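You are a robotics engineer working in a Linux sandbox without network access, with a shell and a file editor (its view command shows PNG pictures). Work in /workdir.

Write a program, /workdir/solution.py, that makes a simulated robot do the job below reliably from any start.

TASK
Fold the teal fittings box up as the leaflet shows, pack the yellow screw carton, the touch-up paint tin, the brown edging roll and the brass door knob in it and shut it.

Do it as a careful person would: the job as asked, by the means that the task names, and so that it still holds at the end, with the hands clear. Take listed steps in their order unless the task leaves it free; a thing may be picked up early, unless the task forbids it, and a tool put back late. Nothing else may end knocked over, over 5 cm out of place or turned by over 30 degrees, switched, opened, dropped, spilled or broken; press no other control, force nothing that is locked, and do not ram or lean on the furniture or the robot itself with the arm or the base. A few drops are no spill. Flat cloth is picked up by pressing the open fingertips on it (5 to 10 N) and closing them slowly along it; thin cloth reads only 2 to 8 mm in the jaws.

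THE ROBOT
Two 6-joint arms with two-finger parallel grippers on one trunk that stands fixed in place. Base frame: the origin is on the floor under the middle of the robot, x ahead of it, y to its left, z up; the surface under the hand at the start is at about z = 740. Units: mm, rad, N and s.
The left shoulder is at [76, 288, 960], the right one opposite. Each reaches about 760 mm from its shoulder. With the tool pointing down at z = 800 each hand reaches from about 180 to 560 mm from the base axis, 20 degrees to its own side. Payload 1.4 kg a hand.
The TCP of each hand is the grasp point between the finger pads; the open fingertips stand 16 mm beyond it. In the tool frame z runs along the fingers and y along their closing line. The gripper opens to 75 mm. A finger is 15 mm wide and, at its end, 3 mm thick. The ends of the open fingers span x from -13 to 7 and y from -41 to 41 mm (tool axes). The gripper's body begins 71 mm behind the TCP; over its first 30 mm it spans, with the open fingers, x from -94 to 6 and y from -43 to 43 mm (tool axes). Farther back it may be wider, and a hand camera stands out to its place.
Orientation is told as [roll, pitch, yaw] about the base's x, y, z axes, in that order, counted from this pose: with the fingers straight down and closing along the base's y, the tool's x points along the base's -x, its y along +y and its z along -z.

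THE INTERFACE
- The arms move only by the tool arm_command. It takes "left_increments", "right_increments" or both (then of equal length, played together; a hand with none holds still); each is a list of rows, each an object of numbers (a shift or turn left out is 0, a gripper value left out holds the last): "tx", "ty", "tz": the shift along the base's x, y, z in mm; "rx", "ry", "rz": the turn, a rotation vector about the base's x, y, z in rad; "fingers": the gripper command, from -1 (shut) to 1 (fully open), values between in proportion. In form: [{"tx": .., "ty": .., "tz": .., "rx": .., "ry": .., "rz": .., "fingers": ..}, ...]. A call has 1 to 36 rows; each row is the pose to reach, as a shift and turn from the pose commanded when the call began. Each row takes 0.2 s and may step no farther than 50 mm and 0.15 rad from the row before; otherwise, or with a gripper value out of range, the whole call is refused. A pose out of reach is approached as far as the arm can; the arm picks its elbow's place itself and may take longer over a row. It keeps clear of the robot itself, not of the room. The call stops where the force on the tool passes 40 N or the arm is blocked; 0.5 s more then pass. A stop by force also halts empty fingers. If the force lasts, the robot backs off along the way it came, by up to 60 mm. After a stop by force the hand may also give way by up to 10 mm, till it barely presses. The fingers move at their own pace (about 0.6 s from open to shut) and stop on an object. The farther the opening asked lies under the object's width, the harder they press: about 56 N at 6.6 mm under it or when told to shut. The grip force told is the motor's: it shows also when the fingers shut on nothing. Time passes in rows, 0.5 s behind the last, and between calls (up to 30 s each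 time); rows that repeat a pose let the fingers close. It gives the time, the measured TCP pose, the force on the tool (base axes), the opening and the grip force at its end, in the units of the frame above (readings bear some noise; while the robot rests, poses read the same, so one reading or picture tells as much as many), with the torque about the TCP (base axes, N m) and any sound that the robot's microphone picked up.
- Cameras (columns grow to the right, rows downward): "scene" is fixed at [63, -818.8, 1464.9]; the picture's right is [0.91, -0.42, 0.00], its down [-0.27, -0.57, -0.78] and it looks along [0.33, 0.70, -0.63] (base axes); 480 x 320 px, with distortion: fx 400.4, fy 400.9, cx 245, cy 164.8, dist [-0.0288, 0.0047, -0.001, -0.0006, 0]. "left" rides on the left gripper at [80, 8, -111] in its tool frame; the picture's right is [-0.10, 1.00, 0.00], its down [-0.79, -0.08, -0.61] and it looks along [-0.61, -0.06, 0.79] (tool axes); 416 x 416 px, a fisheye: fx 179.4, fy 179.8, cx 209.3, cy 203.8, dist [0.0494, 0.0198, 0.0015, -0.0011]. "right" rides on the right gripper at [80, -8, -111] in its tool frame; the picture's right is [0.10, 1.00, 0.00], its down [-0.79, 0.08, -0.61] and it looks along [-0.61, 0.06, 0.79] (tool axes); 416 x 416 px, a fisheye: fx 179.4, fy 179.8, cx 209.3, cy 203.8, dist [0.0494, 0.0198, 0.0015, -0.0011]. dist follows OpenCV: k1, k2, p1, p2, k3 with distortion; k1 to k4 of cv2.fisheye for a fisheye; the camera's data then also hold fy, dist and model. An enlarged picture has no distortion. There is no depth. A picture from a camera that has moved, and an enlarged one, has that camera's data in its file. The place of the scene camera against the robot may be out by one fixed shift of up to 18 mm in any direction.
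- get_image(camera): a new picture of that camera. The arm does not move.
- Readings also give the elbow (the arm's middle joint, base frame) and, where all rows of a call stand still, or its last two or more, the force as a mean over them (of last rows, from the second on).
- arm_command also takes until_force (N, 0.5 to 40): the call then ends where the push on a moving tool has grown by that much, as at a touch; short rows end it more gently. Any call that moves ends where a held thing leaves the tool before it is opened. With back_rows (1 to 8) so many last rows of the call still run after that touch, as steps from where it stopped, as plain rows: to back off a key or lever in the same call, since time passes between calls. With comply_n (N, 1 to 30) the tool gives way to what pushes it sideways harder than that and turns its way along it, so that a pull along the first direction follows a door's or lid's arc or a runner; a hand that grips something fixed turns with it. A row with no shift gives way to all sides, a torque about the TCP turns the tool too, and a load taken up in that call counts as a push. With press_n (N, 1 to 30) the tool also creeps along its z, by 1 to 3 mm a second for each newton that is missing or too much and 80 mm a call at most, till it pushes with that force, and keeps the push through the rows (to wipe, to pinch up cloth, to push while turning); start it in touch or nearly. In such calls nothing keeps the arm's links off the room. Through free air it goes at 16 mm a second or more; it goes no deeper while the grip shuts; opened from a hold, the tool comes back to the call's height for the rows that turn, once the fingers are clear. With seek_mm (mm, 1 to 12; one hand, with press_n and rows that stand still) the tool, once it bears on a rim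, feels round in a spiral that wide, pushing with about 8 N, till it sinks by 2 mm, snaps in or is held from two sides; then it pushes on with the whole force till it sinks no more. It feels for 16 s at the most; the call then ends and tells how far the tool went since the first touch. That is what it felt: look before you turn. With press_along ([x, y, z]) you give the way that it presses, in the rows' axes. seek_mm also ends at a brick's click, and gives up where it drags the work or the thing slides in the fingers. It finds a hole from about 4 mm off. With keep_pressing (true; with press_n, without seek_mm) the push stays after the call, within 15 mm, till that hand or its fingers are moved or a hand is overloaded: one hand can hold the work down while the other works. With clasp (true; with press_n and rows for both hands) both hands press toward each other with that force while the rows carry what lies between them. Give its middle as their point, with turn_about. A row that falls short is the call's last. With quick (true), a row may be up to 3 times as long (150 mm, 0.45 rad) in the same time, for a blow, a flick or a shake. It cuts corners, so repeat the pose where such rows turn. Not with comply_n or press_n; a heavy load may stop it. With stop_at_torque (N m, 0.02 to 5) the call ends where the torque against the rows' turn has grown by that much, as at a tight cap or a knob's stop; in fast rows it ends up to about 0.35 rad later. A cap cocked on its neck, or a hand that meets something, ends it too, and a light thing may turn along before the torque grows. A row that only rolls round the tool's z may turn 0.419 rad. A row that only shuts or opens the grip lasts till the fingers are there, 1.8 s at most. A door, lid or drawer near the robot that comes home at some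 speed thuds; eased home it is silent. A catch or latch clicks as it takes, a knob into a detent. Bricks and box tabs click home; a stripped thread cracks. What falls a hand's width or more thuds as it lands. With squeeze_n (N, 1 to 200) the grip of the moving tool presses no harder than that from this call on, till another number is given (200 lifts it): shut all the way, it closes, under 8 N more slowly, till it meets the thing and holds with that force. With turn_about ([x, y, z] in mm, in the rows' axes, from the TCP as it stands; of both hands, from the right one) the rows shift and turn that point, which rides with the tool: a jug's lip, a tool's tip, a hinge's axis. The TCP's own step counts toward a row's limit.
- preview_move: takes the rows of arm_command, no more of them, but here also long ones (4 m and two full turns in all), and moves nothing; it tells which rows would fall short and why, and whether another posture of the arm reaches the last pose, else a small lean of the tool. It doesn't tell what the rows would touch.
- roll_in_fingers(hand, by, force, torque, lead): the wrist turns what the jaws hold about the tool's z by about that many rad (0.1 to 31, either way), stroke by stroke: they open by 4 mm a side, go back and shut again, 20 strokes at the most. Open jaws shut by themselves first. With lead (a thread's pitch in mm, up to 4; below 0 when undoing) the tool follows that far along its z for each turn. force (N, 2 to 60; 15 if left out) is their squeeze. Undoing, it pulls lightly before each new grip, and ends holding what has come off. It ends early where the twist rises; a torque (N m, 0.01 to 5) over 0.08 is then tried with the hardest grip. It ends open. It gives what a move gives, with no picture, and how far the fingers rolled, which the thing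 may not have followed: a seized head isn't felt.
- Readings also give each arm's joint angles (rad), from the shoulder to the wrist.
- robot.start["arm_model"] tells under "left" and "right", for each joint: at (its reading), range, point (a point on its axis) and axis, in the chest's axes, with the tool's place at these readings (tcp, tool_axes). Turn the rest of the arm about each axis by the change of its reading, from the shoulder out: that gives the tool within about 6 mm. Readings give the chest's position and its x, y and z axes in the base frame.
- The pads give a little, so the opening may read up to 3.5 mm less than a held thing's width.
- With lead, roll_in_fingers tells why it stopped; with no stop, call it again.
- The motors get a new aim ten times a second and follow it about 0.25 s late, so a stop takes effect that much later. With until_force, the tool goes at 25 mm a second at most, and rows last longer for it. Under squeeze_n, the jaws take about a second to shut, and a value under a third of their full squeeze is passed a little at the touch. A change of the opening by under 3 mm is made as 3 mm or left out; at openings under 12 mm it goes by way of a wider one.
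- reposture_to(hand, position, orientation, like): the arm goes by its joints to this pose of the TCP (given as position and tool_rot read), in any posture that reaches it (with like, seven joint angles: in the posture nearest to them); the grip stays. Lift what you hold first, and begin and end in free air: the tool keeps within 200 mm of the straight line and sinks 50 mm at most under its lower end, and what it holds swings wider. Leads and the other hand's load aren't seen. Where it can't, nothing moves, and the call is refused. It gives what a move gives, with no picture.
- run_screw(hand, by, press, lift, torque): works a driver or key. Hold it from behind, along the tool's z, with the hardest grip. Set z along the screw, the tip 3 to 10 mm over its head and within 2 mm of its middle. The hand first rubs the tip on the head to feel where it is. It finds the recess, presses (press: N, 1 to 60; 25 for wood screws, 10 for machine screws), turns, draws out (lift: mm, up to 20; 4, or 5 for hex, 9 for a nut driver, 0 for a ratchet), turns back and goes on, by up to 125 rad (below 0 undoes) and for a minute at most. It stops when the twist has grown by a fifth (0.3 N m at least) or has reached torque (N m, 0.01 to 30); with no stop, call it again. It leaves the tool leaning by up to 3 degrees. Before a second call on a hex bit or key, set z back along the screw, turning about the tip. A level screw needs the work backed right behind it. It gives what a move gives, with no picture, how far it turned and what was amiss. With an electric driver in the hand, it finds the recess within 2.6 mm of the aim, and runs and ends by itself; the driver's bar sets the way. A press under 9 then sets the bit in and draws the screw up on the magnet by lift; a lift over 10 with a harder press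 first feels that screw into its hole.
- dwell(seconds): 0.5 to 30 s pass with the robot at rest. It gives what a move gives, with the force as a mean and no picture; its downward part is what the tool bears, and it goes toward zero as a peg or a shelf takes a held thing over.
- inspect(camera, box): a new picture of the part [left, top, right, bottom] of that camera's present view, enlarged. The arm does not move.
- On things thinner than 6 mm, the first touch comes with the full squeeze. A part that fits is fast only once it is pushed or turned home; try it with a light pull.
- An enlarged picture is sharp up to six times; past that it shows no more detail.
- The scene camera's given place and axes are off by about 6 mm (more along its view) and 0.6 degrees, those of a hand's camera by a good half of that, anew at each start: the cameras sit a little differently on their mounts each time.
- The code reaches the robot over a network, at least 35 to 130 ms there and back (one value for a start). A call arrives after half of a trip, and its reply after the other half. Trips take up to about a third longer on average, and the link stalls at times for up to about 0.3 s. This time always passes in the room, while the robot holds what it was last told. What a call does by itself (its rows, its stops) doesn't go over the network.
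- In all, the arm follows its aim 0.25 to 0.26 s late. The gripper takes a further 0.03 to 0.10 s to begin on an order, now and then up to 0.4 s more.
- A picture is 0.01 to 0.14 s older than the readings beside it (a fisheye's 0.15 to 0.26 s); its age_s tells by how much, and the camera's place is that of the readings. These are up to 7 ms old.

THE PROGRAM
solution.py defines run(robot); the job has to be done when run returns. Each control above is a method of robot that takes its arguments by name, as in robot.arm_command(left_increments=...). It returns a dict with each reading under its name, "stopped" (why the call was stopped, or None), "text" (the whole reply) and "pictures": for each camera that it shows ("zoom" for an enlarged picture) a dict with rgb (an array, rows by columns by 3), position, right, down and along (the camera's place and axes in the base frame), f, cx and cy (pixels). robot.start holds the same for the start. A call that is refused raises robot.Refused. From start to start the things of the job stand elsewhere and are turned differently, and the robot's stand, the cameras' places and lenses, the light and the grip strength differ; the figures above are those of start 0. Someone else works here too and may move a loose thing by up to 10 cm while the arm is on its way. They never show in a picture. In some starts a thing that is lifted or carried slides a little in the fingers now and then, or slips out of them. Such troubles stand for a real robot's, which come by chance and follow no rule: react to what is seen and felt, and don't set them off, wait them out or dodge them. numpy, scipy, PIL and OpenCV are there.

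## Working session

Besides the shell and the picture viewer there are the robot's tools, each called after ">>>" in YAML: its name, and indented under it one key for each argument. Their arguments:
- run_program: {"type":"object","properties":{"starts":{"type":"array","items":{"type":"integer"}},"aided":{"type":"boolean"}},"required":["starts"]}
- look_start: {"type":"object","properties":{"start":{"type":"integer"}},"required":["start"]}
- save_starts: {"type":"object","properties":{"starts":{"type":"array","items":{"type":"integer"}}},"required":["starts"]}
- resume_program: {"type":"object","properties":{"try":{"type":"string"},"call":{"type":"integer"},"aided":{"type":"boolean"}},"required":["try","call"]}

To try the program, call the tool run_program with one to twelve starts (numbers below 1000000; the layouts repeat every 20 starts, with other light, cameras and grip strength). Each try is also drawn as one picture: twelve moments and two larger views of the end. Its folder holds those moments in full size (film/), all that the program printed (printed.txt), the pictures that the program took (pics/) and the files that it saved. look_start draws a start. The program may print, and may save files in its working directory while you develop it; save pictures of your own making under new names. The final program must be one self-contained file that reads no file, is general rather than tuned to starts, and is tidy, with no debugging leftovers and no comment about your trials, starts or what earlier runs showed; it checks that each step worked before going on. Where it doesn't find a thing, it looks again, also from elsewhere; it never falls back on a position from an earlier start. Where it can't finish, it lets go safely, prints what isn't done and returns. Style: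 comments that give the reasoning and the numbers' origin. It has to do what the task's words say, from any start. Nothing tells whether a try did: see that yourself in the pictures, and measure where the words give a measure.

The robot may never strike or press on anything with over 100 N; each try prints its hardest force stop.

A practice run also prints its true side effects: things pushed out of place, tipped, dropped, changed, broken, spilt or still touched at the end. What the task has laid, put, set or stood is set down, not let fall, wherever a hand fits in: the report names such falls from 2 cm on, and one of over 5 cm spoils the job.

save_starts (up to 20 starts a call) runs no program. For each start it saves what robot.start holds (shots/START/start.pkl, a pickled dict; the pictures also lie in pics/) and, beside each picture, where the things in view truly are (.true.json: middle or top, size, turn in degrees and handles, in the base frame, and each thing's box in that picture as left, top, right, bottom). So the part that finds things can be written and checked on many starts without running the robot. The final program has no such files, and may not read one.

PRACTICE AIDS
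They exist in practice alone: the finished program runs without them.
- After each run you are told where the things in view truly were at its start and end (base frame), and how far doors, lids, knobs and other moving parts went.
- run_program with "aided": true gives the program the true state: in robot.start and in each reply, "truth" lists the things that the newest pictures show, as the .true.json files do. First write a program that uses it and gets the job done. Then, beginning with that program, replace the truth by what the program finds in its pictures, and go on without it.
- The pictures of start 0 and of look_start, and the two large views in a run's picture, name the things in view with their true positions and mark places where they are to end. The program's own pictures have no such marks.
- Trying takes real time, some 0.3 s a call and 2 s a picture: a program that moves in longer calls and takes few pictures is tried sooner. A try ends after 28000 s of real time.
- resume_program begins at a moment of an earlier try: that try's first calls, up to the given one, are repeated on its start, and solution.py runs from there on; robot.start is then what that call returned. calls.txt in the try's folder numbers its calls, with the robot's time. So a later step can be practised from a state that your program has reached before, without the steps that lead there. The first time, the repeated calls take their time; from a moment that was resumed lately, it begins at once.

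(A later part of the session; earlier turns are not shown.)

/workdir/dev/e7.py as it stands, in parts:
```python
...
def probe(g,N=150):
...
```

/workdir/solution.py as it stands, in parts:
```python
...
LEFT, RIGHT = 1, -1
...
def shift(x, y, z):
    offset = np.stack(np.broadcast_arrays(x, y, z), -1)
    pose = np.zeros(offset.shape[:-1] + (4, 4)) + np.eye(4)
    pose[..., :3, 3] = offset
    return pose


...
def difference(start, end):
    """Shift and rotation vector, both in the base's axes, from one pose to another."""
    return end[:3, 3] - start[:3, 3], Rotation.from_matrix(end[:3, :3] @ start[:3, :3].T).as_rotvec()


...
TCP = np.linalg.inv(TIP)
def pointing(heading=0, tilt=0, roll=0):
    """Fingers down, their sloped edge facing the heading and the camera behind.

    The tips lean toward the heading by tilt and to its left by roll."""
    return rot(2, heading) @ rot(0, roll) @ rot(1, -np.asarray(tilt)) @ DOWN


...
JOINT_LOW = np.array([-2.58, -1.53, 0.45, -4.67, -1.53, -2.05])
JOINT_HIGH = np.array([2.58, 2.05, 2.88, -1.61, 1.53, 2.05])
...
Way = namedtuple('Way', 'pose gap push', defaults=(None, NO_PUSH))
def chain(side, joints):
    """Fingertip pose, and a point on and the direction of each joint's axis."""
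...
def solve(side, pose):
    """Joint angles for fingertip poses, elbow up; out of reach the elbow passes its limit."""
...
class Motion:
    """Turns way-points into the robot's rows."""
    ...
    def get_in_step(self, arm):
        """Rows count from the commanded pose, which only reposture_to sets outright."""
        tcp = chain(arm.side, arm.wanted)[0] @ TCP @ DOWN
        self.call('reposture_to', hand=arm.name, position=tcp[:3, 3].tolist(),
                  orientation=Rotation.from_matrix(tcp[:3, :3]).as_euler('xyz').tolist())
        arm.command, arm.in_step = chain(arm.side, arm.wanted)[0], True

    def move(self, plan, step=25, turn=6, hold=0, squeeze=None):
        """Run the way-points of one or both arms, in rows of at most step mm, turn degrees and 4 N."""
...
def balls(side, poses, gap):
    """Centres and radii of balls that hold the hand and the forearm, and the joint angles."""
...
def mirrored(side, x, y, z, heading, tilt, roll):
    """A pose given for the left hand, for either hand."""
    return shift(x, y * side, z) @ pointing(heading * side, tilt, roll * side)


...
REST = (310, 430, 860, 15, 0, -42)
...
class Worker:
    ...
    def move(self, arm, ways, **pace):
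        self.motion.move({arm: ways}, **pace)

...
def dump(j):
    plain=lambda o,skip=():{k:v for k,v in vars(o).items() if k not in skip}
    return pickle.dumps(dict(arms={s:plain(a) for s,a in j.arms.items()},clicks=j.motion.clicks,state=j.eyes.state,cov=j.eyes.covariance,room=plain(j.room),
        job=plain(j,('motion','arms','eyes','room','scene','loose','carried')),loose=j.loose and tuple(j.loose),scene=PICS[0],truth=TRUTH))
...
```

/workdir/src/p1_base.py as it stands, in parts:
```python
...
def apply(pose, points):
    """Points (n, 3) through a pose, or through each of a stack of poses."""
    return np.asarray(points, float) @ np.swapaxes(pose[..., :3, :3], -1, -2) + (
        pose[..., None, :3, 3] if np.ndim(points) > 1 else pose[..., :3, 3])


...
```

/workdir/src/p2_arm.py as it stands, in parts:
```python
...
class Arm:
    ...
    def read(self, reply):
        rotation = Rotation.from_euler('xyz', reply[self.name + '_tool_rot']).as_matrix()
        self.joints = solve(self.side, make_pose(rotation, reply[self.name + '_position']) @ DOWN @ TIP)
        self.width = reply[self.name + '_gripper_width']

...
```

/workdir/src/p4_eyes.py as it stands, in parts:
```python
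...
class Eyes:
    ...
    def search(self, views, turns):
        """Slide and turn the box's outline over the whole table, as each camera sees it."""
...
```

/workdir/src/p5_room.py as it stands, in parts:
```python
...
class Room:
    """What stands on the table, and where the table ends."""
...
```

```bash
cd /workdir && sed -n 280,530p src/p8_job.py
```

```text
        self.move(right, self.way(beside), step=15)
        self.working_on_front()
        self.move(right, [self.way(*rolling_way(total)) for total in sweep(start, 175, 8)], step=10)
        self.move(right, [self.way(*straddle_way(*numbers)) for numbers in STRADDLE], step=5)
        pinch = straddle_way(-1.5, 8, 19, 0, 0)[0]
        self.move(right, self.way(pinch, 0, pressing(2)), hold=4, squeeze=14)
        if not 8 < right.width < 18:
            raise Trouble(f'the fingers read {right.width:.1f} mm, not the double wall')
        for part, angle in zip(FRONT, (90, 45, 123)):
            self.eyes.expect(part, angle, 5)
        self.lift_off(left)
        clicks = self.motion.clicks
        self.press(left, WALL_PRESS, 28)
        self.move(right, [self.way(pinch, 30), self.way(pinch), self.way(raised(pinch, 70))], squeeze=200)
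        self.lift_off(left)
        self.locked = self.motion.clicks - clicks >= 2
        if self.locked:
            self.loose = None
            for part, angle in LOCKED.items():
                self.eyes.expect(part, angle, 1)
        self.look()

    def form_front(self):
        if self.total(FRONT) < 38:
            self.curl_front()
        else:
            self.lock_front()

    def working_on_back(self):
        self.loose = Loose(BACK, [(wall, np.clip(wall + more, 0, 91)) for wall in range(0, 91, 6) for more in (-20, 0, 20)])

    def raise_back(self):
        self.bring(CLOSING_PLACE, [back_options(self.box.angles), handle_options(SIDES[1:], self.box.angles, [RIGHT])])
        holder = self.hold_side(RIGHT)
        arm, choice = self.best(back_options(self.box.angles), holder.aim())
        entry = face_grip('left wing', self.box.angles, self.box.angles['left wing'], 20, *choice)
        self.hover(arm, backed(entry, 40), 30)
        self.move(arm, self.way(entry), step=12)
        self.working_on_back()
        self.crease(arm, lambda total: back_grip(self.box.angles, total, *choice), self.total(BACK), BACK_LIFT, 35, HOLD_SECONDS)
        for part in BACK:
            self.eyes.expect(part, 16, 5)
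        self.drop_holds()
        self.look()

    def shut(self):
        """The flap would land on the wall, so the other hand tucks it in as the lid comes down."""
        left, right = self.arms[LEFT], self.arms[RIGHT]
        self.bring(CLOSING_PLACE, shutting_needs(self.box.angles))
        self.rest(right)
        start = self.total(BACK)
        self.hover(left, shift(15, 0, 0) @ lid_push(start, self.box.angles), 0)
        angles = self.box.angles

        def lid(total, push=NO_PUSH):
            return self.way(lid_push(total, angles), None, push)

        self.working_on_back()
        self.move(left, [lid(total) for total in sweep(start, 150, 6)], step=15)
        for part, angle in zip(BACK, (89, 58)):
            self.eyes.expect(part, angle, 4)
        self.hover(right, flap_push(-110, 85), 0)
        self.motion.move({left: lid(159), right: self.way(flap_push(-92, 76))}, step=12)
        for arm in (left, right):
            self.motion.settle(arm)
        self.move(right, self.way(flap_push(-59, 76)), step=6)
        self.motion.move({left: lid(171), right: self.way(flap_push(-63, 62))}, step=3)
        if left.lag()[2] > 8:
            raise Trouble('the flap is caught on the wall')
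        self.move(right, self.ways([flap_push(-90, 70), flap_push(-110, 110)]), step=15)
        self.move(left, [lid(180), lid(180, pressing(6))], step=5)
        self.lift_off(left)
        for part in BACK:
            self.eyes.expect(part, 90, 2)
        for arm in (right, left):
            self.rest(arm)
        self.look()

    # ------------------------------------------------------------ the things

    def spot_things(self, views):
        points = ground(MAP_X, MAP_Y, 0)
        allowed = (self.room.distance(points) > 15) & (self.room.inside_edge(points) > 0)
        for name, thing in THINGS.items():
            self.room.things.pop(name, None)
            place = None if name in self.packed else spot(thing, views, allowed)
            if place is not None:
                self.room.things[name] = place
                allowed = allowed & (norm(points[..., :2] - place[:2]) > 40)

    def find_thing(self, name):
        """Look the table over again, with one hand and then with the other as well."""
        views = []
        for side in sorted(BOTH, key=lambda side: -side * THINGS[name].slot[1]):
            self.rest(self.arms[-side])
            views += self.tour(self.arms[side], HIGH_VIEWS)
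            self.eyes.admit(views)
            self.spot_things(views)
            if name in self.room.things:
                return
        raise Trouble('it is not to be seen')

    def others(self, name):
        return [other for other in self.room.things if other != name]

    def pick_choices(self, name, tilt):
        place = self.room.things[name]
        return pick_options(THINGS[name], tilt, apply(np.linalg.inv(table_pose(*place)), self.box.points()))

    def pick(self, name, arm, grip):
        thing, place = THINGS[name], self.room.things[name]
        self.rest(self.other(arm))
        self.travel(arm, table_pose(*place) @ raised(grip, 65), 75)
        view = self.picture(arm)
        self.eyes.admit([view])
        seen, contrast = pinpoint(thing.near, view, place)
        if contrast < thing.near.least:
            del self.room.things[name]
            raise Trouble('it is no longer where it was')
        seen[2] = place[2] + (seen[2] - place[2] + 90) % 180 - 90
        self.room.things[name] = seen
        pose = table_pose(*seen) @ grip
        self.move(arm, Way(raised(pose, 32)))
        self.motion.settle(arm)
        self.move(arm, Way(pose), step=12)
        self.move(arm, Way(pose, 0), hold=6, squeeze=THING_SQUEEZE)
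        if not -5 < arm.width - thing.width < 3:
            raise Trouble(f'the fingers read {arm.width:.1f} mm, not its width')
        self.carried = arm, name, grip

    def put(self, pose, gap, over=62):
        """Set the carried thing down, coming from a height over its place, and take the hand away upward."""
        arm, name, _ = self.carried
        if over > 10:
            self.travel(arm, raised(pose, over))
            self.motion.settle(arm)
        self.move(arm, Way(pose), step=8, hold=1)
        self.carried = None
        if arm.width < THINGS[name].width - 8:
            self.room.things.pop(name)
            raise Trouble('it has slipped out of the fingers')
        self.move(arm, [Way(pose, gap), Way(pose), Way(pose), Way(raised(pose, 50)), Way(raised(pose, 70), 75)],
                  step=12, squeeze=200)
        view = self.picture(arm)
        self.eyes.admit([view])
        return view

    def is_parked(self, name):
        if name not in self.room.things:
            return False
        place = self.room.things[name]
        return abs(place[1]) > 360 and self.choose(self.pick_choices(name, 20), place, things=self.others(name))[1] > COMFORT

    def parking_plan(self, name, option):
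        """The score of the best parking spot for this grip, and the path there."""
        start, others = self.room.things[name], self.others(name)
        spots = ground(np.arange(340, 521, 20), np.arange(400, 521, 20) * option.side, 0).reshape(-1, 3)
        # The thing is set down with the fingers facing away from the arm's foot, as is easiest to take it again.
        facing = np.arctan2(-option.choice[1, 0], -option.choice[0, 0])
        turn = np.degrees(np.arctan2(spots[:, 1] - FOOT * option.side, spots[:, 0] - 60) - facing) - start[2]
        spots[:, 2] = start[2] + (turn + 180) % 360 - 180
        paths = np.linspace(start, spots, 7)
        margins = np.min([self.rate(option, paths.reshape(-1, 3)).reshape(7, -1).min(0),
                          self.rate(option, [start], others).repeat(len(spots)), self.room.inside_edge(spots) - 50,
                          self.room.distance(spots, others) - 65, self.room.bare[cell_of(spots)] - 25], 0)
        scores = np.minimum(margins, 15) - norm(spots[:, :2] - start[:2]) / 25
        return scores.max(), option, spots[scores.argmax()]

    def park(self, name):
        """The box needs the middle of the table, so the thing waits at the side; it is carried just above the top."""
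        if name not in self.room.things:
            return self.find_thing(name)
        start, others = self.room.things[name], self.others(name)
        choices = [option for tilt in CARRY_TILTS for option in self.pick_choices(name, tilt)
                   if self.rate(option, [start], others)[0] > -20]
        if not choices:
            raise Trouble('it is out of reach')
        _, option, goal = max((self.parking_plan(name, option) for option in choices), key=lambda plan: plan[0])
        arm, grip = self.arms[option.side], option.choice
        self.pick(name, arm, grip)
        path = np.linspace(self.room.things[name], goal, 12)
        height = 9 if self.room.distance(path[1:], others).min() > 45 else 42
        self.move(arm, [Way(pose) for pose in raised(table_pose(*path.T) @ grip, height)], step=20)
        self.motion.settle(arm)
        self.room.things[name] = goal
        view = self.put(table_pose(*goal) @ grip, 75, over=0)
        seen, contrast = pinpoint(THINGS[name].near, view, goal)
        if contrast < THINGS[name].near.least:
            del self.room.things[name]
            raise Trouble('it is not where it was put')
        self.room.things[name] = seen

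    def pack(self, name):
        if not self.is_parked(name):
            return self.park(name)
        thing, place = THINGS[name], self.room.things[name]
        option, _ = self.choose(self.pick_choices(name, 20), place, things=self.others(name))
        slots = slot_options(thing, 20, self.box.angles, [option.side])
        self.bring(CLOSING_PLACE, [slots])
        arm, slot = self.best(slots)
        self.pick(name, arm, option.choice)
        self.hover(arm, raised(slot, 62), None)
        view = self.put(self.box.pose @ slot, thing.width + 9)
        del self.room.things[name]
        self.packed.append(name)
        self.check_packed(name, view)

    def check_packed(self, name, view):
        pass

    # ------------------------------------------------------------ all of it

    def steps(self):
        """What is to be done, in order: its name, the test that it is done, a step toward it and how many steps it may take."""
        yield 'finding the box', lambda: self.room.charted, lambda: self.spot_things(self.survey()), 3
        for name in THINGS:
            yield f'moving the {name} aside', partial(self.is_parked, name), partial(self.park, name), 5
        # The first side has to be raised where the blank lies; from then on it is a handle.
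        for part in sorted(SIDES, key=lambda part: -self.choose(prise_options(part, FLAT))[1]):
            yield f'folding the {part} up', partial(self.is_folded, part), \
                partial(self.raise_panel, part, SIDES_PLACE, SIDES + EARS[LEFT] + EARS[RIGHT]), 14
        for side in BOTH:
            for part in EARS[side]:
                yield f'folding the {part} in', partial(self.is_folded, part), partial(self.fold_ear, part, side), 5
            yield 'letting go of the box', lambda: not self.holds, self.drop_holds, 2
        yield 'locking the front wall', lambda: self.locked, self.form_front, 8
        for part in LID_FLAPS:
            yield f'folding the {part} in', partial(self.is_folded, part), \
                partial(self.raise_panel, part, LID_PLACE, LID_FLAPS), 14
        yield 'raising the back wall', lambda: self.total(BACK) >= 13, self.raise_back, 4
        for name in THINGS:
            yield f'packing the {name}', lambda name=name: name in self.packed, partial(self.pack, name), 6
        yield 'shutting the lid', lambda: self.total(BACK) >= 176, self.shut, 5


def run(robot):
    job = Job(robot)
    steps = job.steps()
    try:
        for step in steps:
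            job.until(*step)
        print('The box is folded, packed and shut.')
    except GiveUp as step:
        print('Not done:', ', '.join([str(step)] + [name for name, *_ in steps]))
    for _ in range(3):
        try:
            return job.release_all()
        except Trouble as trouble:
            print(f'letting go: {trouble}')
```

```bash
cd /workdir && ls runs/040_start0 && sed -n 1,400p runs/040_start0/full.txt | tail -n +45 | cut -c1-220 | head -90
```

```text
calls.txt
ck.pkl
film
film.png
full.txt
pics
printed.txt
solution.py
tracks.pkl
70 put<park<stepped l 134,382,79 lag 2,-0,2 F 1,-1,-3 w74.5 
71 pinpoint park<stepped 340,399,20 off 0,-1 0.86
71 -- moving the paint tin aside
72 travel<rest<pick l 115,420,120 lag 1,0,-1 F -3,-2,0 w74.5 
73 travel<pick<park r -78,198,74 lag -1,-0,1 F -4,-4,-1 w75.0 
74 pinpoint pick<park<stepped 196,159,0 off -6,3 0.70
75 pick<park<stepped r -82,203,41 lag 1,0,7 F 1,-1,1 w75.0 
75 !! pick<park<stepped ["right hand out of reach, approached as far as the arm can: row 2 (row 2: the arm would meet the robot's body; short by 5.0 mm and "]
76 release_all<recover r -65,190,76 lag -18,15,-28 F -0,0,3 w75.0 
76 !! release_all<recover ["right hand out of reach, approached as far as the arm can: row 1 (row 1: the arm would meet the robot's body; short by 10.0 mm and"]
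77 release_all<recover r -66,191,75 lag -4,-1,-9 F -2,-2,-0 w75.0 
78 travel<rest<release_all r -170,-391,120 lag -6,0,-10 F 1,-3,-1 w75.0 
82 travel<find_box<recover l 59,-15,172 lag 3,-1,4 F 1,0,-1 w74.5 
84 travel<rest<find_box l 115,420,120 lag 1,1,-2 F 1,1,0 w74.5 
86 travel<find_box<recover r 66,7,172 lag 1,2,1 F -1,-1,-2 w75.0 
88 travel<rest<find_box r -170,-391,120 lag -1,0,-1 F 1,1,1 w75.0 
88 see find_box<recover OK 738,18 at 340,-5,19 by -1,-0,0 err 9,2,0
88 -- moving the paint tin aside
89 travel<pick<park r -81,203,74 lag -1,-0,-1 F -5,-5,0 w75.0 
90 pinpoint pick<park<stepped 197,158,0 off 1,-1 0.74
91 pick<park<stepped r -81,202,41 lag 2,3,3 F -1,0,3 w75.0 
92 settle<pick<park r -81,202,41 lag 2,-0,-2 F 0,0,1 w75.0 
93 settle<pick<park r -80,201,40 lag 0,-3,-2 F -3,-3,-1 w74.8 
94 settle<pick<park r -80,201,40 lag 0,-2,-1 F 1,-1,-2 w75.0 
95 pick<park<stepped r -81,201,9 lag 1,-2,30 F 1,-2,0 w75.0 
95 !! pick<park<stepped ["right hand out of reach, approached as far as the arm can: row 1 (row 1: the arm would meet the robot's body; short by 23.0 mm and"]
96 release_all<recover r -63,186,67 lag -18,15,-28 F 2,-1,-0 w75.0 
96 !! release_all<recover ["right hand out of reach, approached as far as the arm can: row 1 (row 1: the arm would meet the robot's body; short by 10.0 mm and"]
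97 release_all<recover r -64,187,67 lag -7,2,-1 F 1,0,-2 w75.0 
98 travel<rest<release_all r -170,-391,120 lag -8,6,2 F 1,-3,-2 w75.0 
102 travel<find_box<recover l 59,-15,172 lag 2,-2,3 F 2,-1,-1 w74.5 
104 travel<rest<find_box l 116,420,120 lag -1,0,-3 F -1,-2,1 w74.5 
106 travel<find_box<recover r 66,7,172 lag -0,1,2 F -1,-1,-2 w75.0 
108 travel<rest<find_box r -170,-391,120 lag -1,3,-1 F 0,1,1 w75.0 
108 see find_box<recover OK 736,20 at 340,-5,19 by 0,0,-0 err 9,2,0
108 -- moving the paint tin aside
109 travel<pick<park r -81,201,74 lag 1,-0,0 F 1,-1,-1 w75.0 
110 pinpoint pick<park<stepped 196,159,0 off -1,1 0.72
111 pick<park<stepped r -81,203,41 lag 1,1,4 F -0,-1,3 w75.0 
112 settle<pick<park r -82,203,41 lag 3,1,2 F 8,4,1 w74.8 
113 settle<pick<park r -81,203,41 lag 3,1,1 F 2,1,2 w74.8 
113 !! settle<pick<park ["right hand out of reach, approached as far as the arm can: row 1 (row 1: the arm would meet the robot's body; short by 7.0 mm and "]
114 release_all r -62,190,69 lag -18,15,-28 F 2,0,2 w74.8 
114 !! release_all ["right hand out of reach, approached as far as the arm can: row 1 (row 1: the arm would meet the robot's body; short by 6.0 mm and "]
115 release_all r -64,191,69 lag -9,-2,-8 F -1,-0,-2 w75.0 
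116 travel<rest<release_all r -170,-391,120 lag -7,1,-4 F 1,-3,-0 w75.0 
```

View /workdir/runs/040_start0/film.png

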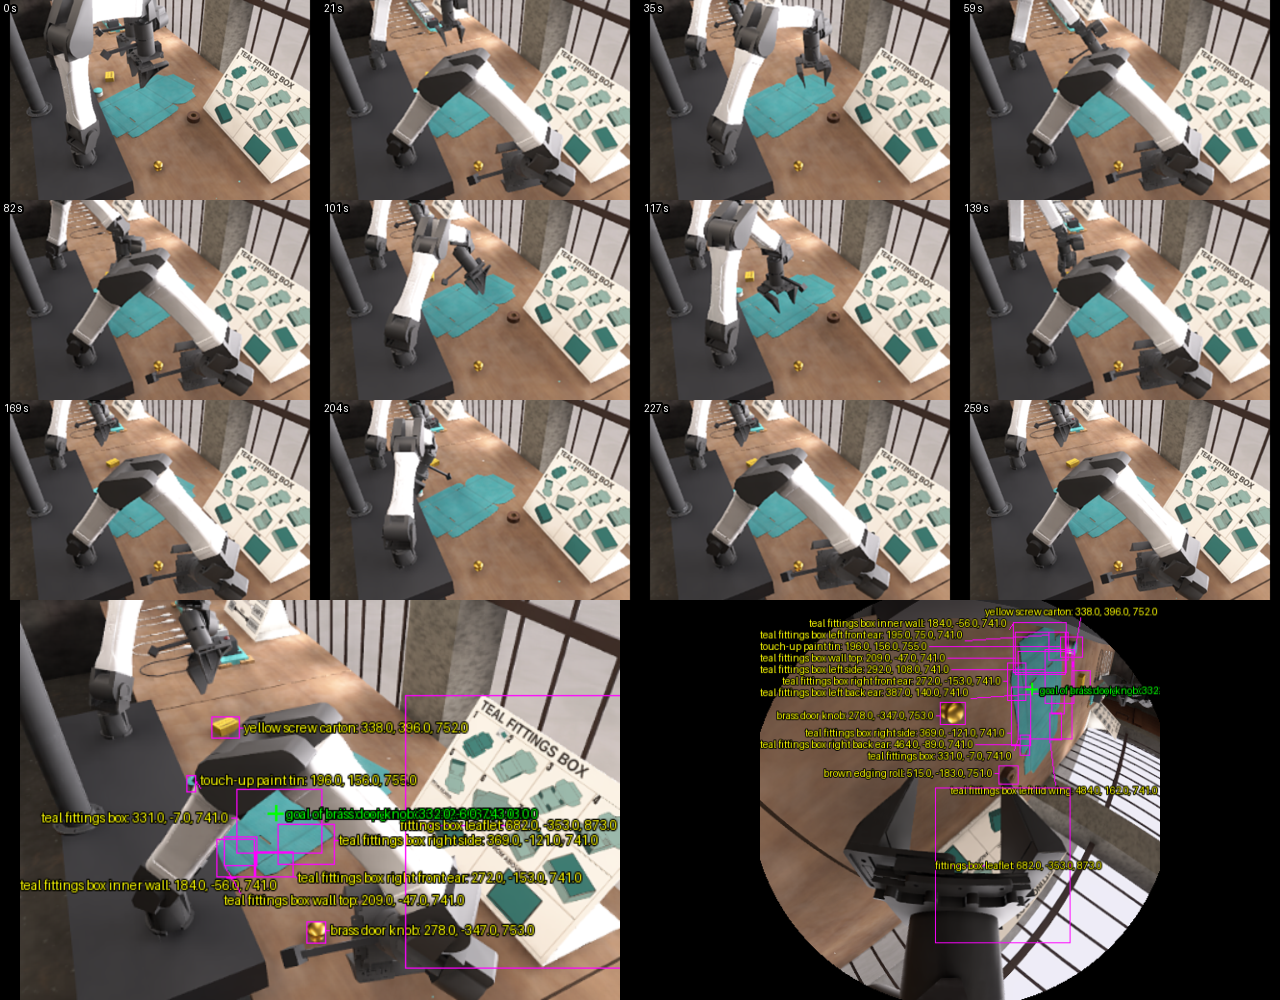

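```bash
cd /workdir && ls runs/040_start0/film && cat dev/dry2.py && cat dev/load.py && cat dev/fake.py && cat dev/v1.py
```

```text
00_0s.png
01_21s.png
02_35s.png
03_59s.png
04_82s.png
05_101s.png
06_117s.png
07_139s.png
08_169s.png
09_204s.png
10_227s.png
11_259s.png
"""dry run of the real program on logged rooms, ideal robot and perception"""
exec(open('dev/rep.py').read()); exec(open('dev/fake.py').read())
D=pickle.load(open('/tmp/D.pkl','rb'))
VERB=len(sys.argv)>1
class Dry(Job):
    def survey(s):
        V,E=D[s.run]; H=[v for i,v in enumerate(V[:24]) if i%12<5]
        for a in s.arms.values(): s.motion.get_in_step(a)
        s.eyes.expect_place(E.box.place,1); s.room.chart(H,E.box); s.room.charted=True
        for a in s.arms.values(): s.rest(a)
        return H
    def look(s,slack=8): s.loose=None; s.pics+=3
    def find_box(s): pass
    def picture(s,arm): s.pics+=1; return None
    def hover(s,arm,pose,gap): s.pics+=1; s.travel(arm,s.box.pose@pose,gap)
    def grip_card(s,arm,pose): s.move(arm,s.way(pose,0),step=5,hold=4)
    def choose(s,ch,place=None,beside=None,things=None):
        o,r=Job.choose(s,ch,place,beside,things)
        if place is None: s.rat.append((round(r),s.what[-20:],o.choice))
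        return o,r
    def bring(s,*a):
        p=s.box.place.copy(); Job.bring(s,*a)
        if norm(p-s.box.place)>1: s.moves.append(s.what.replace('folding the ','')[:12]+str(s.box.place.round().astype(int).tolist()))
    def until(s,what,*a): s.what=what; Job.until(s,what,*a)
def watch(tr,gaps):
    j=J[0]; B={k:balls(k,tr[k],40) for k in tr}
    for k in tr:
        if not j.room.charted or norm(tr[k][0,:3,3]-tr[k][-1,:3,3])<1e-6: continue
        c=j.room.clearance(k,tr[k],30).min()
        if c<-8: j.warn.append((j.what[-16:],k,'room',round(c)))
        g=gap_between(B[k][0][:,4:],B[k][1][4:],j.box.points(moved_by(j.loose.creases) if j.loose else ()),0).min()
        if g<-2:
            P=j.box.points(moved_by(j.loose.creases) if j.loose else ()); d=norm(B[k][0][:,4:,None]-P)-B[k][1][4:,None]; a,b,c=np.unravel_index(d.argmin(),d.shape)
            j.warn.append((j.what[-16:],k,'card',round(g),f'{sys._getframe(4).f_code.co_name}/{sys._getframe(7).f_code.co_name} row {a}/{len(d)} ball {b+4} at {apply(np.linalg.inv(j.box.pose),P[c]).round()}'))
    g=gap_between(B[1][0],B[1][1],*B[-1][:2]).min()
    if g<3: j.warn.append((j.what[-16:],'arms',round(g)))
_call=Motion.call
def call(s,name,**kw):
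    r=_call(s,name,**kw); j=J[0]
    for a in s.arms.values():
        if a.gap==0 and kw.get('squeeze_n')==25 and a.name+'_increments' in kw: a.fw=[t.width for n,t in THINGS.items() if n in j.what][0]
        if a.gap==0 and kw.get('squeeze_n')==13: a.fw=60
        if a.gap==0 and kw.get('squeeze_n')==14: a.fw=13
        if a.gap>0: a.fw=None
        if getattr(a,'fw',None): a.width=a.fw
    if 'locking' in j.what: s.clicks+=1
    return r
Motion.call=call; Eyes.admit=lambda s,v:None
_pin=pinpoint
def pinpoint(mark,view,near,floor=0): return _pin(mark,view,near,floor) if view else (np.array(near,float),1)
for run in ['039_start'+a for a in sys.argv[1:]] or D:
    st=pickle.load(open(f'runs/{run}/log.pkl','rb'))[0]; r=Fake(st); j=Dry(r); J=[j]; j.run=run; j.rat=[]; j.moves=[]; j.warn=[]; j.pics=0; j.what=''; r.watch=watch; t0=time.time()
    j.eyes.state[17:]=0; j.eyes.publish(); FRICTION[:]=0
    try:
        for s in j.steps(): j.until(*s)
    except GiveUp as e: print('GIVEUP',e)
    print(run[4:],'calls',r.n,'pics',j.pics,'t',round(r.s['t']),'cpu',round(time.time()-t0),*j.moves)
    print('   low',[x for x in j.rat if x[0]<(12 if VERB else 3)]); print('   warn',*sorted(set(j.warn)),sep='\n     ')
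    if VERB: print(j.room.things)
import glob,pickle,json,sys,os,time
for _f in sorted(glob.glob('/workdir/src/p*.py')): exec(compile(open(_f).read(),_f,'exec'))
np.set_printoptions(precision=1,suppress=True,linewidth=200)
"""ideal robot for dry runs"""
class Fake:
    class Refused(Exception): pass
    def __init__(s,st):
        s.start=st; s.s=dict(st,text='',stopped=None); s.n=0; s.notes=[]
        s.c={k:make_pose(Rotation.from_euler('xyz',st[h+'_tool_rot']).as_matrix(),st[h+'_position'])@DOWN for k,h in SIDE_NAME.items()}
        s.watch=None
    def rep(s):
        s.n+=1
        for k,h in SIDE_NAME.items():
            T=s.c[k]@DOWN; s.s[h+'_position']=list(T[:3,3]); s.s[h+'_tool_rot']=list(Rotation.from_matrix(T[:3,:3]).as_euler('xyz'))
        return dict(s.s)
    def reposture_to(s,hand,position,orientation,**k):
        s.c[1 if hand=='left' else -1]=make_pose(Rotation.from_euler('xyz',orientation).as_matrix(),position)@DOWN; return s.rep()
    def arm_command(s,**kw):
        tr={k:[s.c[k]] for k in SIDE_NAME}; gaps={k:[s.s[h+'_gripper_width']] for k,h in SIDE_NAME.items()}
        for k,h in SIDE_NAME.items():
            rows=kw.get(h+'_increments')
            if not rows: continue
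            assert len(rows)<=36; T0=s.c[k]
            for r in rows:
                T=make_pose(Rotation.from_rotvec([r['r'+x] for x in 'xyz']).as_matrix()@T0[:3,:3],T0[:3,3]+[r['t'+x] for x in 'xyz'])
                d,w=difference(tr[k][-1],T); assert norm(d)<=50 and norm(w)<=0.15
                tr[k].append(T)
                if 'fingers' in r: s.s[h+'_gripper_width']=(r['fingers']+1)*37.5
                gaps[k].append(s.s[h+'_gripper_width'])
            s.c[k]=T
        n=max(map(len,tr.values())); s.s['t']+=0.2*n+0.3
        if s.watch: s.watch({k:np.array(v+v[-1:]*(n-len(v)))@TIP for k,v in tr.items()},{k:v+v[-1:]*(n-len(v)) for k,v in gaps.items()})
        return s.rep()
    def inspect(s,**k): r=s.rep(); r['pictures']={'zoom':s.start['pictures']['scene']}; return r
    def __getattr__(s,n): return lambda **k: s.rep()
exec(open('dev/rep.py').read())
ims=[];D={}
FULL=dict(zip(THINGS,('yellow screw carton','touch-up paint tin','brown edging roll','brass door knob')))
for run in RUNS:
    st,V=views_of(run); E=calibrate(V)
    for s in(1,-1): E.state[ERRORS[s]][-6:]=0
    E.aim(V); D[run]=(V,E)
    H=[v for i,v in enumerate(V[:24]) if i%12<5]
    R=Room(); R.chart(H,E.box); G=ground(MAP_X,MAP_Y,0)
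    im=np.dstack([(R.free==0)*255,np.clip(R.free,0,200)*(R.inside_edge(G)>0),R.free*0]).astype(np.uint8)
    for p in E.box.edges(): im[int((p[1]+700)/4),int(max(p[0]-100,0)/4)]=255
    T=V[-1].truth; o=[]; tp=trueplace(T); X=table_pose(*E.box.place)@np.linalg.inv(table_pose(*tp))
    allowed=(R.free>25)&(R.inside_edge(G)>0)
    for n,t in THINGS.items():
        p,sc=spot(t.far,H,allowed); c=apply(X,T[FULL[n]]['centre']); allowed=allowed&(norm(G[...,:2]-p[:2])>45)
        cv2.circle(im,(int((p[0]-100)/4),int((p[1]+700)/4)),5,(0,0,255),-1)
        v=min([v for v in V[:24] if v.in_sight(c)],key=lambda v:norm(v.eye-c)/(v.eye[2]-740)**0.7); p2,s2=pinpoint(t.near,v,p)
        o+=[n[-4:],p[:2]-c[:2],round(float(sc),2),p2[:2]-c[:2],round(float(s2),2),round((p2[2]-T[FULL[n]]['yaw']-E.box.place[2]+tp[2]+90)%180-90) if 'cart' in n else '','|']
    print(run[9:],np.round(R.edge,2).tolist(),*o)
    ims.append(np.ascontiguousarray(im.transpose(1,0,2)[::-1,::-1]))
pickle.dump(D,open('/tmp/D.pkl','wb'))
sheet(ims,4)
```

```bash
cd /workdir && grep -rn "preview" dev/*.py | cut -c1-260 | head; grep -rhn "would meet\|would fall short\|fall short" runs/*/printed.txt runs/*/calls.txt | cut -c1-330 | sort -u | head -12; ls runs | tail -5
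```

```text
dev/e7.py:10:        t=g.r.preview_move(left_increments=[row('left',p) for p in P],right_increments=[row('right',pr) for p in P])['text']; g.n+=1
10:96 !! release_all<recover ["right hand out of reach, approached as far as the arm can: row 1 (row 1: the arm would meet the robot's body; short by 10.0 mm and"]
11:   !! ["right hand out of reach, approached as far as the arm can: row 5 (row 5: the arm would meet the robot's body; short by 4.0 mm and 0.052 rad)"]
12:113 !! settle<pick<park ["right hand out of reach, approached as far as the arm can: row 1 (row 1: the arm would meet the robot's body; short by 7.0 mm and "]
15:114 !! release_all ["right hand out of reach, approached as far as the arm can: row 1 (row 1: the arm would meet the robot's body; short by 6.0 mm and "]
1:   !! 215 ['right hand out of reach, approached as far as the arm can: row 10 (row 10: the arm would meet the other arm; short by 13.0 mm and 0.0 rad)']
1:left hand would fall short: row 2 (row 2: the arm would meet the robot's body; short by 5.0 mm and 0.0 rad; no clear posture reaches the last pose from here; it does with the tool turned by [-0.157, 0.192, 0.087] rad about the base axes)
28:   !! ['left hand out of reach, approached as far as the arm can: row 1 (row 1: the arm would meet the other arm; short by 9.0 mm and 0.017 rad)']
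4:   !! 101 ['left hand out of reach, approached as far as the arm can: row 11 (row 11: the arm would meet the other arm; short by 4.0 mm and 0.105 rad)']
4:75 !! pick<park<stepped ["right hand out of reach, approached as far as the arm can: row 2 (row 2: the arm would meet the robot's body; short by 5.0 mm and "]
57:   !! 94 ["left hand out of reach, approached as far as the arm can: row 10 (row 10: the arm would meet the robot's body; short by 13.0 mm and 0.0 rad)"]
6:76 !! release_all<recover ["right hand out of reach, approached as far as the arm can: row 1 (row 1: the arm would meet the robot's body; short by 10.0 mm and"]
8:95 !! pick<park<stepped ["right hand out of reach, approached as far as the arm can: row 1 (row 1: the arm would meet the robot's body; short by 23.0 mm and"]
039_start2
039_start3
039_start7
039_start8
040_start0
```

```bash
cd /workdir && cat > dev/probe1.py <<'EOF'
import pickle,re
def run(robot):
    M=Motion(robot); out=[]
    for a in M.arms.values(): M.get_in_step(a)
    M.move({M.arms[RIGHT]:Way(mirrored(RIGHT,*REST))}); M.move({M.arms[LEFT]:Way(mirrored(LEFT,400,200,900,0,0,0))}); a=M.arms[LEFT]; M.get_in_step(a)
    rng=np.random.default_rng(1); n=0
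    while n<700:
        y=rng.uniform(-250,330); z=rng.choice([745,750,770,800,840,880]); head=rng.uniform(-180,120); tilt=rng.uniform(-20,45); roll=rng.uniform(-35,35)*rng.integers(2)
        R=pointing(head,tilt,roll)
        P=np.array([shift(x,y,z)@R for x in np.linspace(400,130,28)])
        q=solve(LEFT,P); ok=np.minimum(q-JOINT_LOW,JOINT_HIGH-q).min(1)>0.03
        if not ok[0]: continue
        k=np.argmin(ok) if not ok.all() else len(ok); P=P[:k]
        c,r,_=balls(LEFT,P[-1],75)
        if (np.maximum(c[:,0]-160,c[:,2]-880)-r).min()>25: continue
        q0=solve(LEFT,a.command); mid=chain(LEFT,np.linspace(q0,q[0],5)[1:-1])[0]
        P=np.concatenate([mid,P]); rows=[dict(zip(('tx','ty','tz','rx','ry','rz'),np.concatenate(difference(a.command@TCP,p@TCP)).tolist())) for p in P]
        try: t=robot.preview_move(left_increments=rows)['text']
        except robot.Refused as e: t='refused '+str(e)
        out.append((P,t)); n+=1
        if n<4: print(t)
    pickle.dump(out,open('probe.pkl','wb'))
EOF
cat src/p*.py dev/probe1.py > solution.py
```

```text
(no output)
```

>>> run_program:
  starts: [0]

```text
start 0: the program ran to its end; ended at 101 s after 705 calls; force stops 0; side effects: none; picture: runs/041_start0/film.png
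truly, at the start (base frame, mm): teal fittings box middle [331.0, -7.0, 741.0], turned -71.0 degrees; yellow screw carton middle [284.0, 270.0, 752.0], turned -108.0 degrees; teal fittings box inside top [332.0, -6.0, 743.0], turned -71.0 degrees; touch-up paint tin middle [196.0, 156.0, 755.0], turned -155.0 degrees; brown edging roll middle [515.0, -183.0, 751.0], turned -89.0 degrees; brass door knob middle [278.0, -347.0, 753.0], turned 77.0 degrees; teal fittings box left side middle [292.0, 108.0, 741.0], turned to 0.0 degrees (shut 90.0, open 0.0); teal fittings box left back ear middle [387.0, 140.0, 741.0], turned to 0.0 degrees (shut 90.0, open 0.0); teal fittings box back wall middle [426.0, 26.0, 741.0], turned to -0.0 degrees (shut 90.0, open 0.0); teal fittings box left front ear middle [195.0, 75.0, 741.0], turned to -0.0 degrees (shut 90.0, open 0.0); teal fittings box right front ear middle [272.0, -153.0, 741.0], turned to -0.0 degrees (shut 90.0, open 0.0); teal fittings box front wall middle [235.0, -39.0, 741.0], turned to -0.0 degrees (shut 90.0, open 0.0); teal fittings box right side middle [369.0, -121.0, 741.0], turned to 0.0 degrees (shut 90.0, open 0.0); teal fittings box wall top middle [209.0, -47.0, 741.0], turned to -0.0 degrees (shut 90.0, open 0.0); teal fittings box left lid wing middle [484.0, 162.0, 741.0], turned to 0.0 degrees (shut 90.0, open 0.0); teal fittings box lid middle [517.0, 56.0, 741.0], turned to 0.0 degrees (shut 90.0, open 0.0)
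truly, at the end (base frame, mm): teal fittings box middle [331.0, -7.0, 741.0], turned -71.0 degrees; yellow screw carton middle [284.0, 270.0, 752.0], turned -108.0 degrees; teal fittings box inside top [332.0, -6.0, 743.0], turned -71.0 degrees; touch-up paint tin middle [196.0, 156.0, 755.0], turned -155.0 degrees; brown edging roll middle [515.0, -183.0, 751.0], turned -89.0 degrees; brass door knob middle [278.0, -347.0, 753.0], turned 77.0 degrees; teal fittings box left back ear middle [387.0, 140.0, 741.0], turned to 0.0 degrees (shut 90.0, open 0.0); teal fittings box left lid wing middle [484.0, 162.0, 741.0], turned to 0.0 degrees (shut 90.0, open 0.0); teal fittings box left side middle [292.0, 108.0, 741.0], turned to 0.0 degrees (shut 90.0, open 0.0); teal fittings box back wall middle [426.0, 26.0, 741.0], turned to -0.0 degrees (shut 90.0, open 0.0); teal fittings box lid middle [517.0, 56.0, 741.0], turned to 0.0 degrees (shut 90.0, open 0.0); teal fittings box lid flap middle [603.0, 85.0, 741.0], turned to 0.0 degrees (shut 90.0, open 0.0); teal fittings box left front ear middle [195.0, 75.0, 741.0], turned to -0.0 degrees (shut 90.0, open 0.0); teal fittings box right front ear middle [272.0, -153.0, 741.0], turned to -0.0 degrees (shut 90.0, open 0.0); teal fittings box front wall middle [235.0, -39.0, 741.0], turned to -0.0 degrees (shut 90.0, open 0.0); teal fittings box right lid wing middle [555.0, -47.0, 741.0], turned to 0.0 degrees (shut 90.0, open 0.0)
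truly, parts that move: teal fittings box left side turns from 90 (shut) to 0 (open) degrees: 0 at the start, 0 to 0 on the way, 0 at the end; teal fittings box left back ear turns from 90 (shut) to 0 (open) degrees: 0 at the start, 0 to 0 on the way, 0 at the end; teal fittings box back wall turns from 90 (shut) to 0 (open) degrees: -0 at the start, -0 to -0 on the way, -0 at the end; teal fittings box left front ear turns from 90 (shut) to 0 (open) degrees: -0 at the start, -0 to -0 on the way, -0 at the end; teal fittings box right front ear turns from 90 (shut) to 0 (open) degrees: -0 at the start, -0 to -0 on the way, -0 at the end; teal fittings box front wall turns from 90 (shut) to 0 (open) degrees: -0 at the start, -0 to -0 on the way, -0 at the end; teal fittings box right side turns from 90 (shut) to 0 (open) degrees: 0 at the start, 0 to 0 on the way, 0 at the end; teal fittings box wall top turns from 90 (shut) to 0 (open) degrees: -0 at the start, -0 to -0 on the way, -0 at the end
left hand would fall short: row 26, 27, 28, 29, 30, 31 (row 26: the arm would meet the robot's body; short by 12.0 mm and 0.0 rad; no clear posture reaches the last pose from here)
every row is in reach
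every row is in reach
```

```bash
cd /workdir && cat > dev/probe1a.py <<'EOF'
exec(open('dev/load.py').read())
import re,collections
O=pickle.load(open('runs/041_start0/probe.pkl','rb'))
print(collections.Counter(re.sub(r'[-\d.]+','',t)[-110:] if 'short' not in t else re.search(r'\(row \d+: ([^;]*);',t).group(1) for P,t in O))
B=[];F=[]
for P,t in O:
    if 'short' not in t: F.append(P[-1]); continue
    m=re.search(r'\(row (\d+): ([^;]*); short by ([\d.]+) mm and ([\d.]+) rad',t)
    k=int(m.group(1))-1
    if 'body' not in m.group(2) or k<=3: continue
    d=float(m.group(3)); p=P[k].copy(); p[0,3]+=min(d,10); B.append((p,P[k-1],P[k]))
pickle.dump((B,F),open('/tmp/BF.pkl','wb'))
print(len(B),len(F))
R=Room()
rows=[]
for p,_,_ in B:
    c,r,q=balls(LEFT,p,75); m=np.maximum(c[:,0]-160,c[:,2]-880)-r; k=m.argmin()
    m2=(np.maximum(c[:,0]-160,c[:,2]-880)-np.minimum(r,25)-5).min()
    rows.append((k,m[k],m2,*c[k],*p[:3,3]))
rows=np.array(rows)
for k in np.unique(rows[:,0]):
    s=rows[rows[:,0]==k]; print(int(k),len(s),'margin pct',np.percentile(s[:,1],[0,10,50,90,100]),'used',np.percentile(s[:,2],[0,50,90,100]))
print(rows[np.argsort(-rows[:,2])[:25]])
EOF
python3 dev/probe1a.py
```

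```text
Counter({"the arm would meet the robot's body": 597, 'every row is in reach': 103})
597 103
0 58 margin pct [-13.2  -1.    4.1  12.5  21.7] used [-18.2  -0.9   7.5  16.7]
1 73 margin pct [-7.4 -4.1  3.2 11.8 56. ] used [-12.4  -1.8   6.8  51. ]
2 8 margin pct [-6.2 -0.9  2.5 17.5 28. ] used [-11.2  -2.5  12.5  23. ]
3 55 margin pct [-14.7  -9.8  -0.1  19.2  26.5] used [-19.7  -5.1  14.2  21.5]
4 5 margin pct [ 1.4  4.6 10.6 22.1 25.6] used [-3.6  5.6 17.1 20.6]
5 70 margin pct [-17.1  -2.6   7.1  20.3  26.3] used [-22.1   2.1  15.3  21.3]
6 23 margin pct [-7.6 -1.4  2.2  5.2 57.9] used [-12.6  -2.8   0.2  52.9]
7 59 margin pct [-17.4  -7.6   0.4   6.8  12.1] used [-22.4  -4.6   1.8   7.1]
8 1 margin pct [19.4 19.4 19.4 19.4 19.4] used [14.4 14.4 14.4 14.4]
9 6 margin pct [-3.3 -1.1  7.8 15.9 18.1] used [-8.3  2.8 10.9 13.1]
11 2 margin pct [ 6.7  7.6 11.2 14.8 15.8] used [ 1.7  6.2  9.8 10.8]
13 3 margin pct [-18.2 -16.9 -11.9   1.    4.3] used [-21.2 -11.3  -2.1   0.2]
14 234 margin pct [-29.  -20.5  -3.7   6.2  56.3] used [-34.   -8.7   1.2  51.3]
[[  6.   57.9  52.9 191.6 322.1 949.9 240.  229.5 880. ]
 [ 14.   56.3  51.3 112.1 344.9 958.3 250.  323.3 880. ]
 [  1.   56.   51.  224.  285.8 867.6 240.  318.3 880. ]
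 [  1.   40.2  35.2 208.2 172.8 847.9 225.  206.3 840. ]
 [  2.   28.   23.  200.  235.5 825.8 230.  216.3 770. ]
 [  3.   26.5  21.5 198.5  16.8 801.5 226.  -14.5 750. ]
 [  5.   26.3  21.3 198.3 139.4 879.9 237.  223.9 750. ]
 [  5.   25.8  20.8 197.8  51.2 875.8 238.  140.9 750. ]
 [  4.   25.6  20.6 197.6 378.9 860.8 238.  271.2 750. ]
 [ 14.   24.3  19.3 100.6 231.3 926.3 239.  297.  880. ]
 [ 14.   23.5  18.5 135.8 301.8 925.5 235.  295.7 800. ]
 [  3.   23.3  18.3 195.3 127.  799.6 230.  141.3 745. ]
 [ 14.   22.9  17.9 133.8 255.8 924.9 276.  313.9 880. ]
 [  5.   22.7  17.7 194.7  92.7 900.2 244.   69.9 750. ]
 [  3.   22.5  17.5 194.5 -43.9 801.2 226.  -71.6 750. ]
 [  3.   22.4  17.4 194.4 213.  796.4 228.  246.3 750. ]
 [ 14.   22.2  17.2 131.  318.9 924.2 266.  301.6 840. ]
 [  5.   22.2  17.2 194.2 -21.5 901.1 240.  -45.7 750. ]
 [  5.   22.   17.  170.9  57.  914.  277.   92.5 800. ]
 [  0.   21.7  16.7 189.7 354.2 876.6 217.  327.6 880. ]
 [  5.   21.5  16.5 193.5  67.3 903.5 237.   60.3 750. ]
 [  5.   20.4  15.4 192.4 235.9 898.3 237.  233.7 745. ]
 [  5.   20.3  15.3 192.3 113.8 899.9 234.  196.9 770. ]
 [  3.   20.1  15.1 192.1  76.  801.3 229.   56.1 750. ]
 [  5.   20.1  15.1 192.1 110.8 873.2 236.  202.5 750. ]]
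```

```bash
cd /workdir && cat > dev/probe1b.py <<'EOF'
exec(open('dev/load.py').read())
from scipy.optimize import least_squares
B,F=pickle.load(open('/tmp/BF.pkl','rb'))
Pb=np.array([b[0] for b in B]); Pf=np.array(F+[b[1] for b in B]); Ph=np.array([b[2] for b in B])
def sdf(c,X,Z):
    a,b=c[...,0]-X,c[...,2]-Z
    return np.hypot(np.maximum(a,0),np.maximum(b,0))+np.minimum(np.maximum(a,b),0)
def model(p,P,detail=False):
    X,Z,rc=p[:3]; S=p[3:].reshape(-1,4); S=np.vstack([S,S*[1,-1,1,1]])
    c=apply(P,S[:,:3]); d=sdf(c,X,Z)-S[:,3]
    d2=np.hypot(c[...,0]-60,c[...,1]-300)-rc-S[:,3]; d2=np.maximum(d2,c[...,2]-1010-S[:,3])
    d=np.concatenate([d,d2],1)
    return (d.min(1),d.argmin(1)) if detail else d.min(1)
best=None
rng=np.random.default_rng(0)
S0=np.array([(0,38,-8,10),(-30,42,-42,14),(-91,43,-124,14),(-3,55,-113,14),(-75,40,-85,14),(86,0,-135,20),(-47,0,-150,38),(-90,30,-100,15)],float)
for it in range(12):
    p0=np.r_[160,880,50,(S0+rng.normal(0,8*(it>0),S0.shape)).ravel()]
    f=lambda p:np.r_[model(p,Pb),np.minimum(model(p,Pf),0),np.maximum(model(p,Ph),0),(p[:2]-[160,880])*0.3,(p[3:]-S0.ravel())*0.02]
    r=least_squares(f,p0,loss='soft_l1',f_scale=2)
    if best is None or r.cost<best.cost: best=r
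p=best.x; print(best.cost,p[:3]); print(p[3:].reshape(-1,4))
d,k=model(p,Pb,True); print(np.percentile(d,[0,1,10,50,90,99,100]),np.bincount(k))
for i in np.argsort(-abs(d))[:12]: print(round(d[i]),k[i],Pb[i][:3,3],Pb[i][:3,2].round(2)*10,Pb[i][:3,0].round(2)*10)
EOF
python3 dev/probe1b.py
```

```text
2118.719523953434 [150.1 854.8  48.9]
[[  -6.8   33.1  -21.    29.3]
 [   3.6   52.6  -51.1   17.7]
 [ -85.5   50.5  -77.9   27.9]
 [   1.3   57.8  -74.3   20.4]
 [ -41.1   36.5  -70.6   42.6]
 [  88.6    1.8 -141.8   24. ]
 [ -47.1    1.8 -150.5   39.9]
 [ -90.    30.  -100.    15. ]]
[-17.4  -8.1  -2.7   0.4   4.5   9.4  13.8] [42 22 11 42  4 68  0  0 86 17 94 75 18 68  1  0  1  1  0  7  1 11  0  0  0  0  0 13  1 14]
-17 21 [186.  318.5 750. ] [-1.1 -0.2 -9.9] [-9.8 -1.6  1.1]
-15 29 [218. 282. 770.] [ 1.6 -0.6 -9.9] [-9.2  3.6 -1.7]
14 3 [200.  185.4 770. ] [ 1.5 -1.2 -9.8] [-9.9 -0.8 -1.4]
-12 29 [247.  232.7 880. ] [ 5.5 -3.9 -7.4] [-6.   4.3 -6.7]
12 5 [258.  76. 745.] [ 1.8  2.8 -9.4] [-5.1 -8.  -3.3]
12 5 [257.   77.1 750. ] [ 1.5  5.2 -8.4] [-5.5 -6.7 -5. ]
-10 13 [ 240.  -114.2  750. ] [ 0.9 -7.8 -6.3] [-7.   4.  -5.9]
10 5 [264.  256.8 750. ] [ 2.7  4.4 -8.6] [-4.5 -7.3 -5.1]
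10 5 [285. 178. 745.] [ 3.3 -3.9 -8.6] [-6.6 -7.5  0.8]
10 5 [295.  243.6 745. ] [ 3.5  2.9 -8.9] [-6.8 -5.7 -4.6]
9 5 [267.  257.2 770. ] [ 3.4  5.6 -7.5] [-3.9 -6.5 -6.6]
-9 8 [160.  141.9 745. ] [-2.1  0.1 -9.8] [-9.8  0.3  2.1]
```

```bash
cd /workdir && cat > dev/probe1c.py <<'EOF'
exec(open('dev/load.py').read())
from scipy.optimize import least_squares
B,F=pickle.load(open('/tmp/BF.pkl','rb'))
Pb=np.array([b[0] for b in B]); Pf=np.array(F+[b[1] for b in B]); Ph=np.array([b[2] for b in B])
def sdf(c,X,Z):
    a,b=c[...,0]-X,c[...,2]-Z
    return np.hypot(np.maximum(a,0),np.maximum(b,0))+np.minimum(np.maximum(a,b),0)
T=np.linspace(0,1,9)[:,None,None]
def model(p,P,detail=False):
    X,Z,rc,zc=p[:4]; S=p[4:].reshape(-1,7); S=np.vstack([S,S*[1,-1,1,1,-1,1,1]])
    pts=(S[:,:3]*(1-T)+S[:,3:6]*T).reshape(-1,3); r=np.tile(S[:,6],len(T))
    c=apply(P,pts); d=(sdf(c,X,Z)-r).reshape(len(P),len(T),-1).min(1)
    a,b=np.hypot(c[...,0]-60,c[...,1]-300)-rc,c[...,2]-zc
    d2=(np.hypot(np.maximum(a,0),np.maximum(b,0))+np.minimum(np.maximum(a,b),0)-r).reshape(len(P),len(T),-1).min(1)
    d=np.concatenate([d,d2],1)
    return (d.min(1),d.argmin(1)) if detail else d.min(1)
best=None
rng=np.random.default_rng(0)
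S0=np.array([(0,38,-8,0,50,-85,14),(0,38,-8,-85,45,-80,14),(-91,43,-124,-85,45,-80,14),(86,0,-135,0,0,-160,14),(86,15,-135,86,-15,-135,20),(-3,55,-113,-91,43,-124,14)],float)
for it in range(6):
    p0=np.r_[160,870,50,1000,(S0+rng.normal(0,6*(it>0),S0.shape)).ravel()]
    f=lambda p:np.r_[model(p,Pb),(p[:2]-[160,870])*0.3,(p[4:]-S0.ravel())*0.02]
    r=least_squares(f,p0,loss='soft_l1',f_scale=2,max_nfev=60)
    if best is None or r.cost<best.cost: best=r
p=best.x; print(best.cost,p[:4]); print(p[4:].reshape(-1,7))
d,k=model(p,Pb,True); print(np.percentile(d,[0,1,10,50,90,99,100]),np.bincount(k))
print(np.percentile(model(p,np.array(F)),[0,1,10,50]))
for i in np.argsort(-abs(d))[:12]: print(round(d[i]),k[i],Pb[i][:3,3],Pb[i][:3,2].round(2)*10,Pb[i][:3,0].round(2)*10)
EOF
time python3 dev/probe1c.py
```

```text
1278.460835332678 [ 160.2  859.7   56.4 1014.7]
[[  -4.1   28.3    9.7    1.6   57.3  -76.8   10.5]
 [   1.2   39.2  -14.2  -90.6   56.1  -85.    10. ]
 [ -73.6   35.1 -124.5  -87.4   57.8  -71.7    9.6]
 [  88.     0.8 -129.1    0.1    0.9 -160.2    6.9]
 [  98.3    7.7 -141.3   61.1  -15.  -149.5    5.6]
 [ -22.7   59.8  -92.7  -84.9   39.7 -118.9    3.5]]
[-15.8  -8.8  -2.7   0.1   2.6   9.1  13. ] [ 77  39  11   7  61   0 129 129  45   6  60   2   4   1   0   0   8   0   5   0   0   0  13]
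[-11.8 -10.8  -3.9   3.8]
-16 16 [186.  318.5 750. ] [-1.1 -0.2 -9.9] [-9.8 -1.6  1.1]
-15 22 [218. 282. 770.] [ 1.6 -0.6 -9.9] [-9.2  3.6 -1.7]
-13 10 [ 240.  -114.2  750. ] [ 0.9 -7.8 -6.3] [-7.   4.  -5.9]
13 0 [200.  185.4 770. ] [ 1.5 -1.2 -9.8] [-9.9 -0.8 -1.4]
-11 0 [159.  133.7 750. ] [-2.9 -1.1 -9.5] [-9.6  0.2  2.9]
11 4 [258.  76. 745.] [ 1.8  2.8 -9.4] [-5.1 -8.  -3.3]
10 16 [194.  299.4 840. ] [-0.9  2.4 -9.7] [-9.7 -2.5  0.3]
10 4 [257.   77.1 750. ] [ 1.5  5.2 -8.4] [-5.5 -6.7 -5. ]
-10 22 [247.  232.7 880. ] [ 5.5 -3.9 -7.4] [-6.   4.3 -6.7]
10 18 [195.  329.4 880. ] [ 2.7 -2.3 -9.3] [-7.2  5.9 -3.5]
-10 6 [160.  141.9 745. ] [-2.1  0.1 -9.8] [-9.8  0.3  2.1]
9 4 [264.  256.8 750. ] [ 2.7  4.4 -8.6] [-4.5 -7.3 -5.1]
real	0m41.644s
user	1m0.243s
sys	0m7.450s
```

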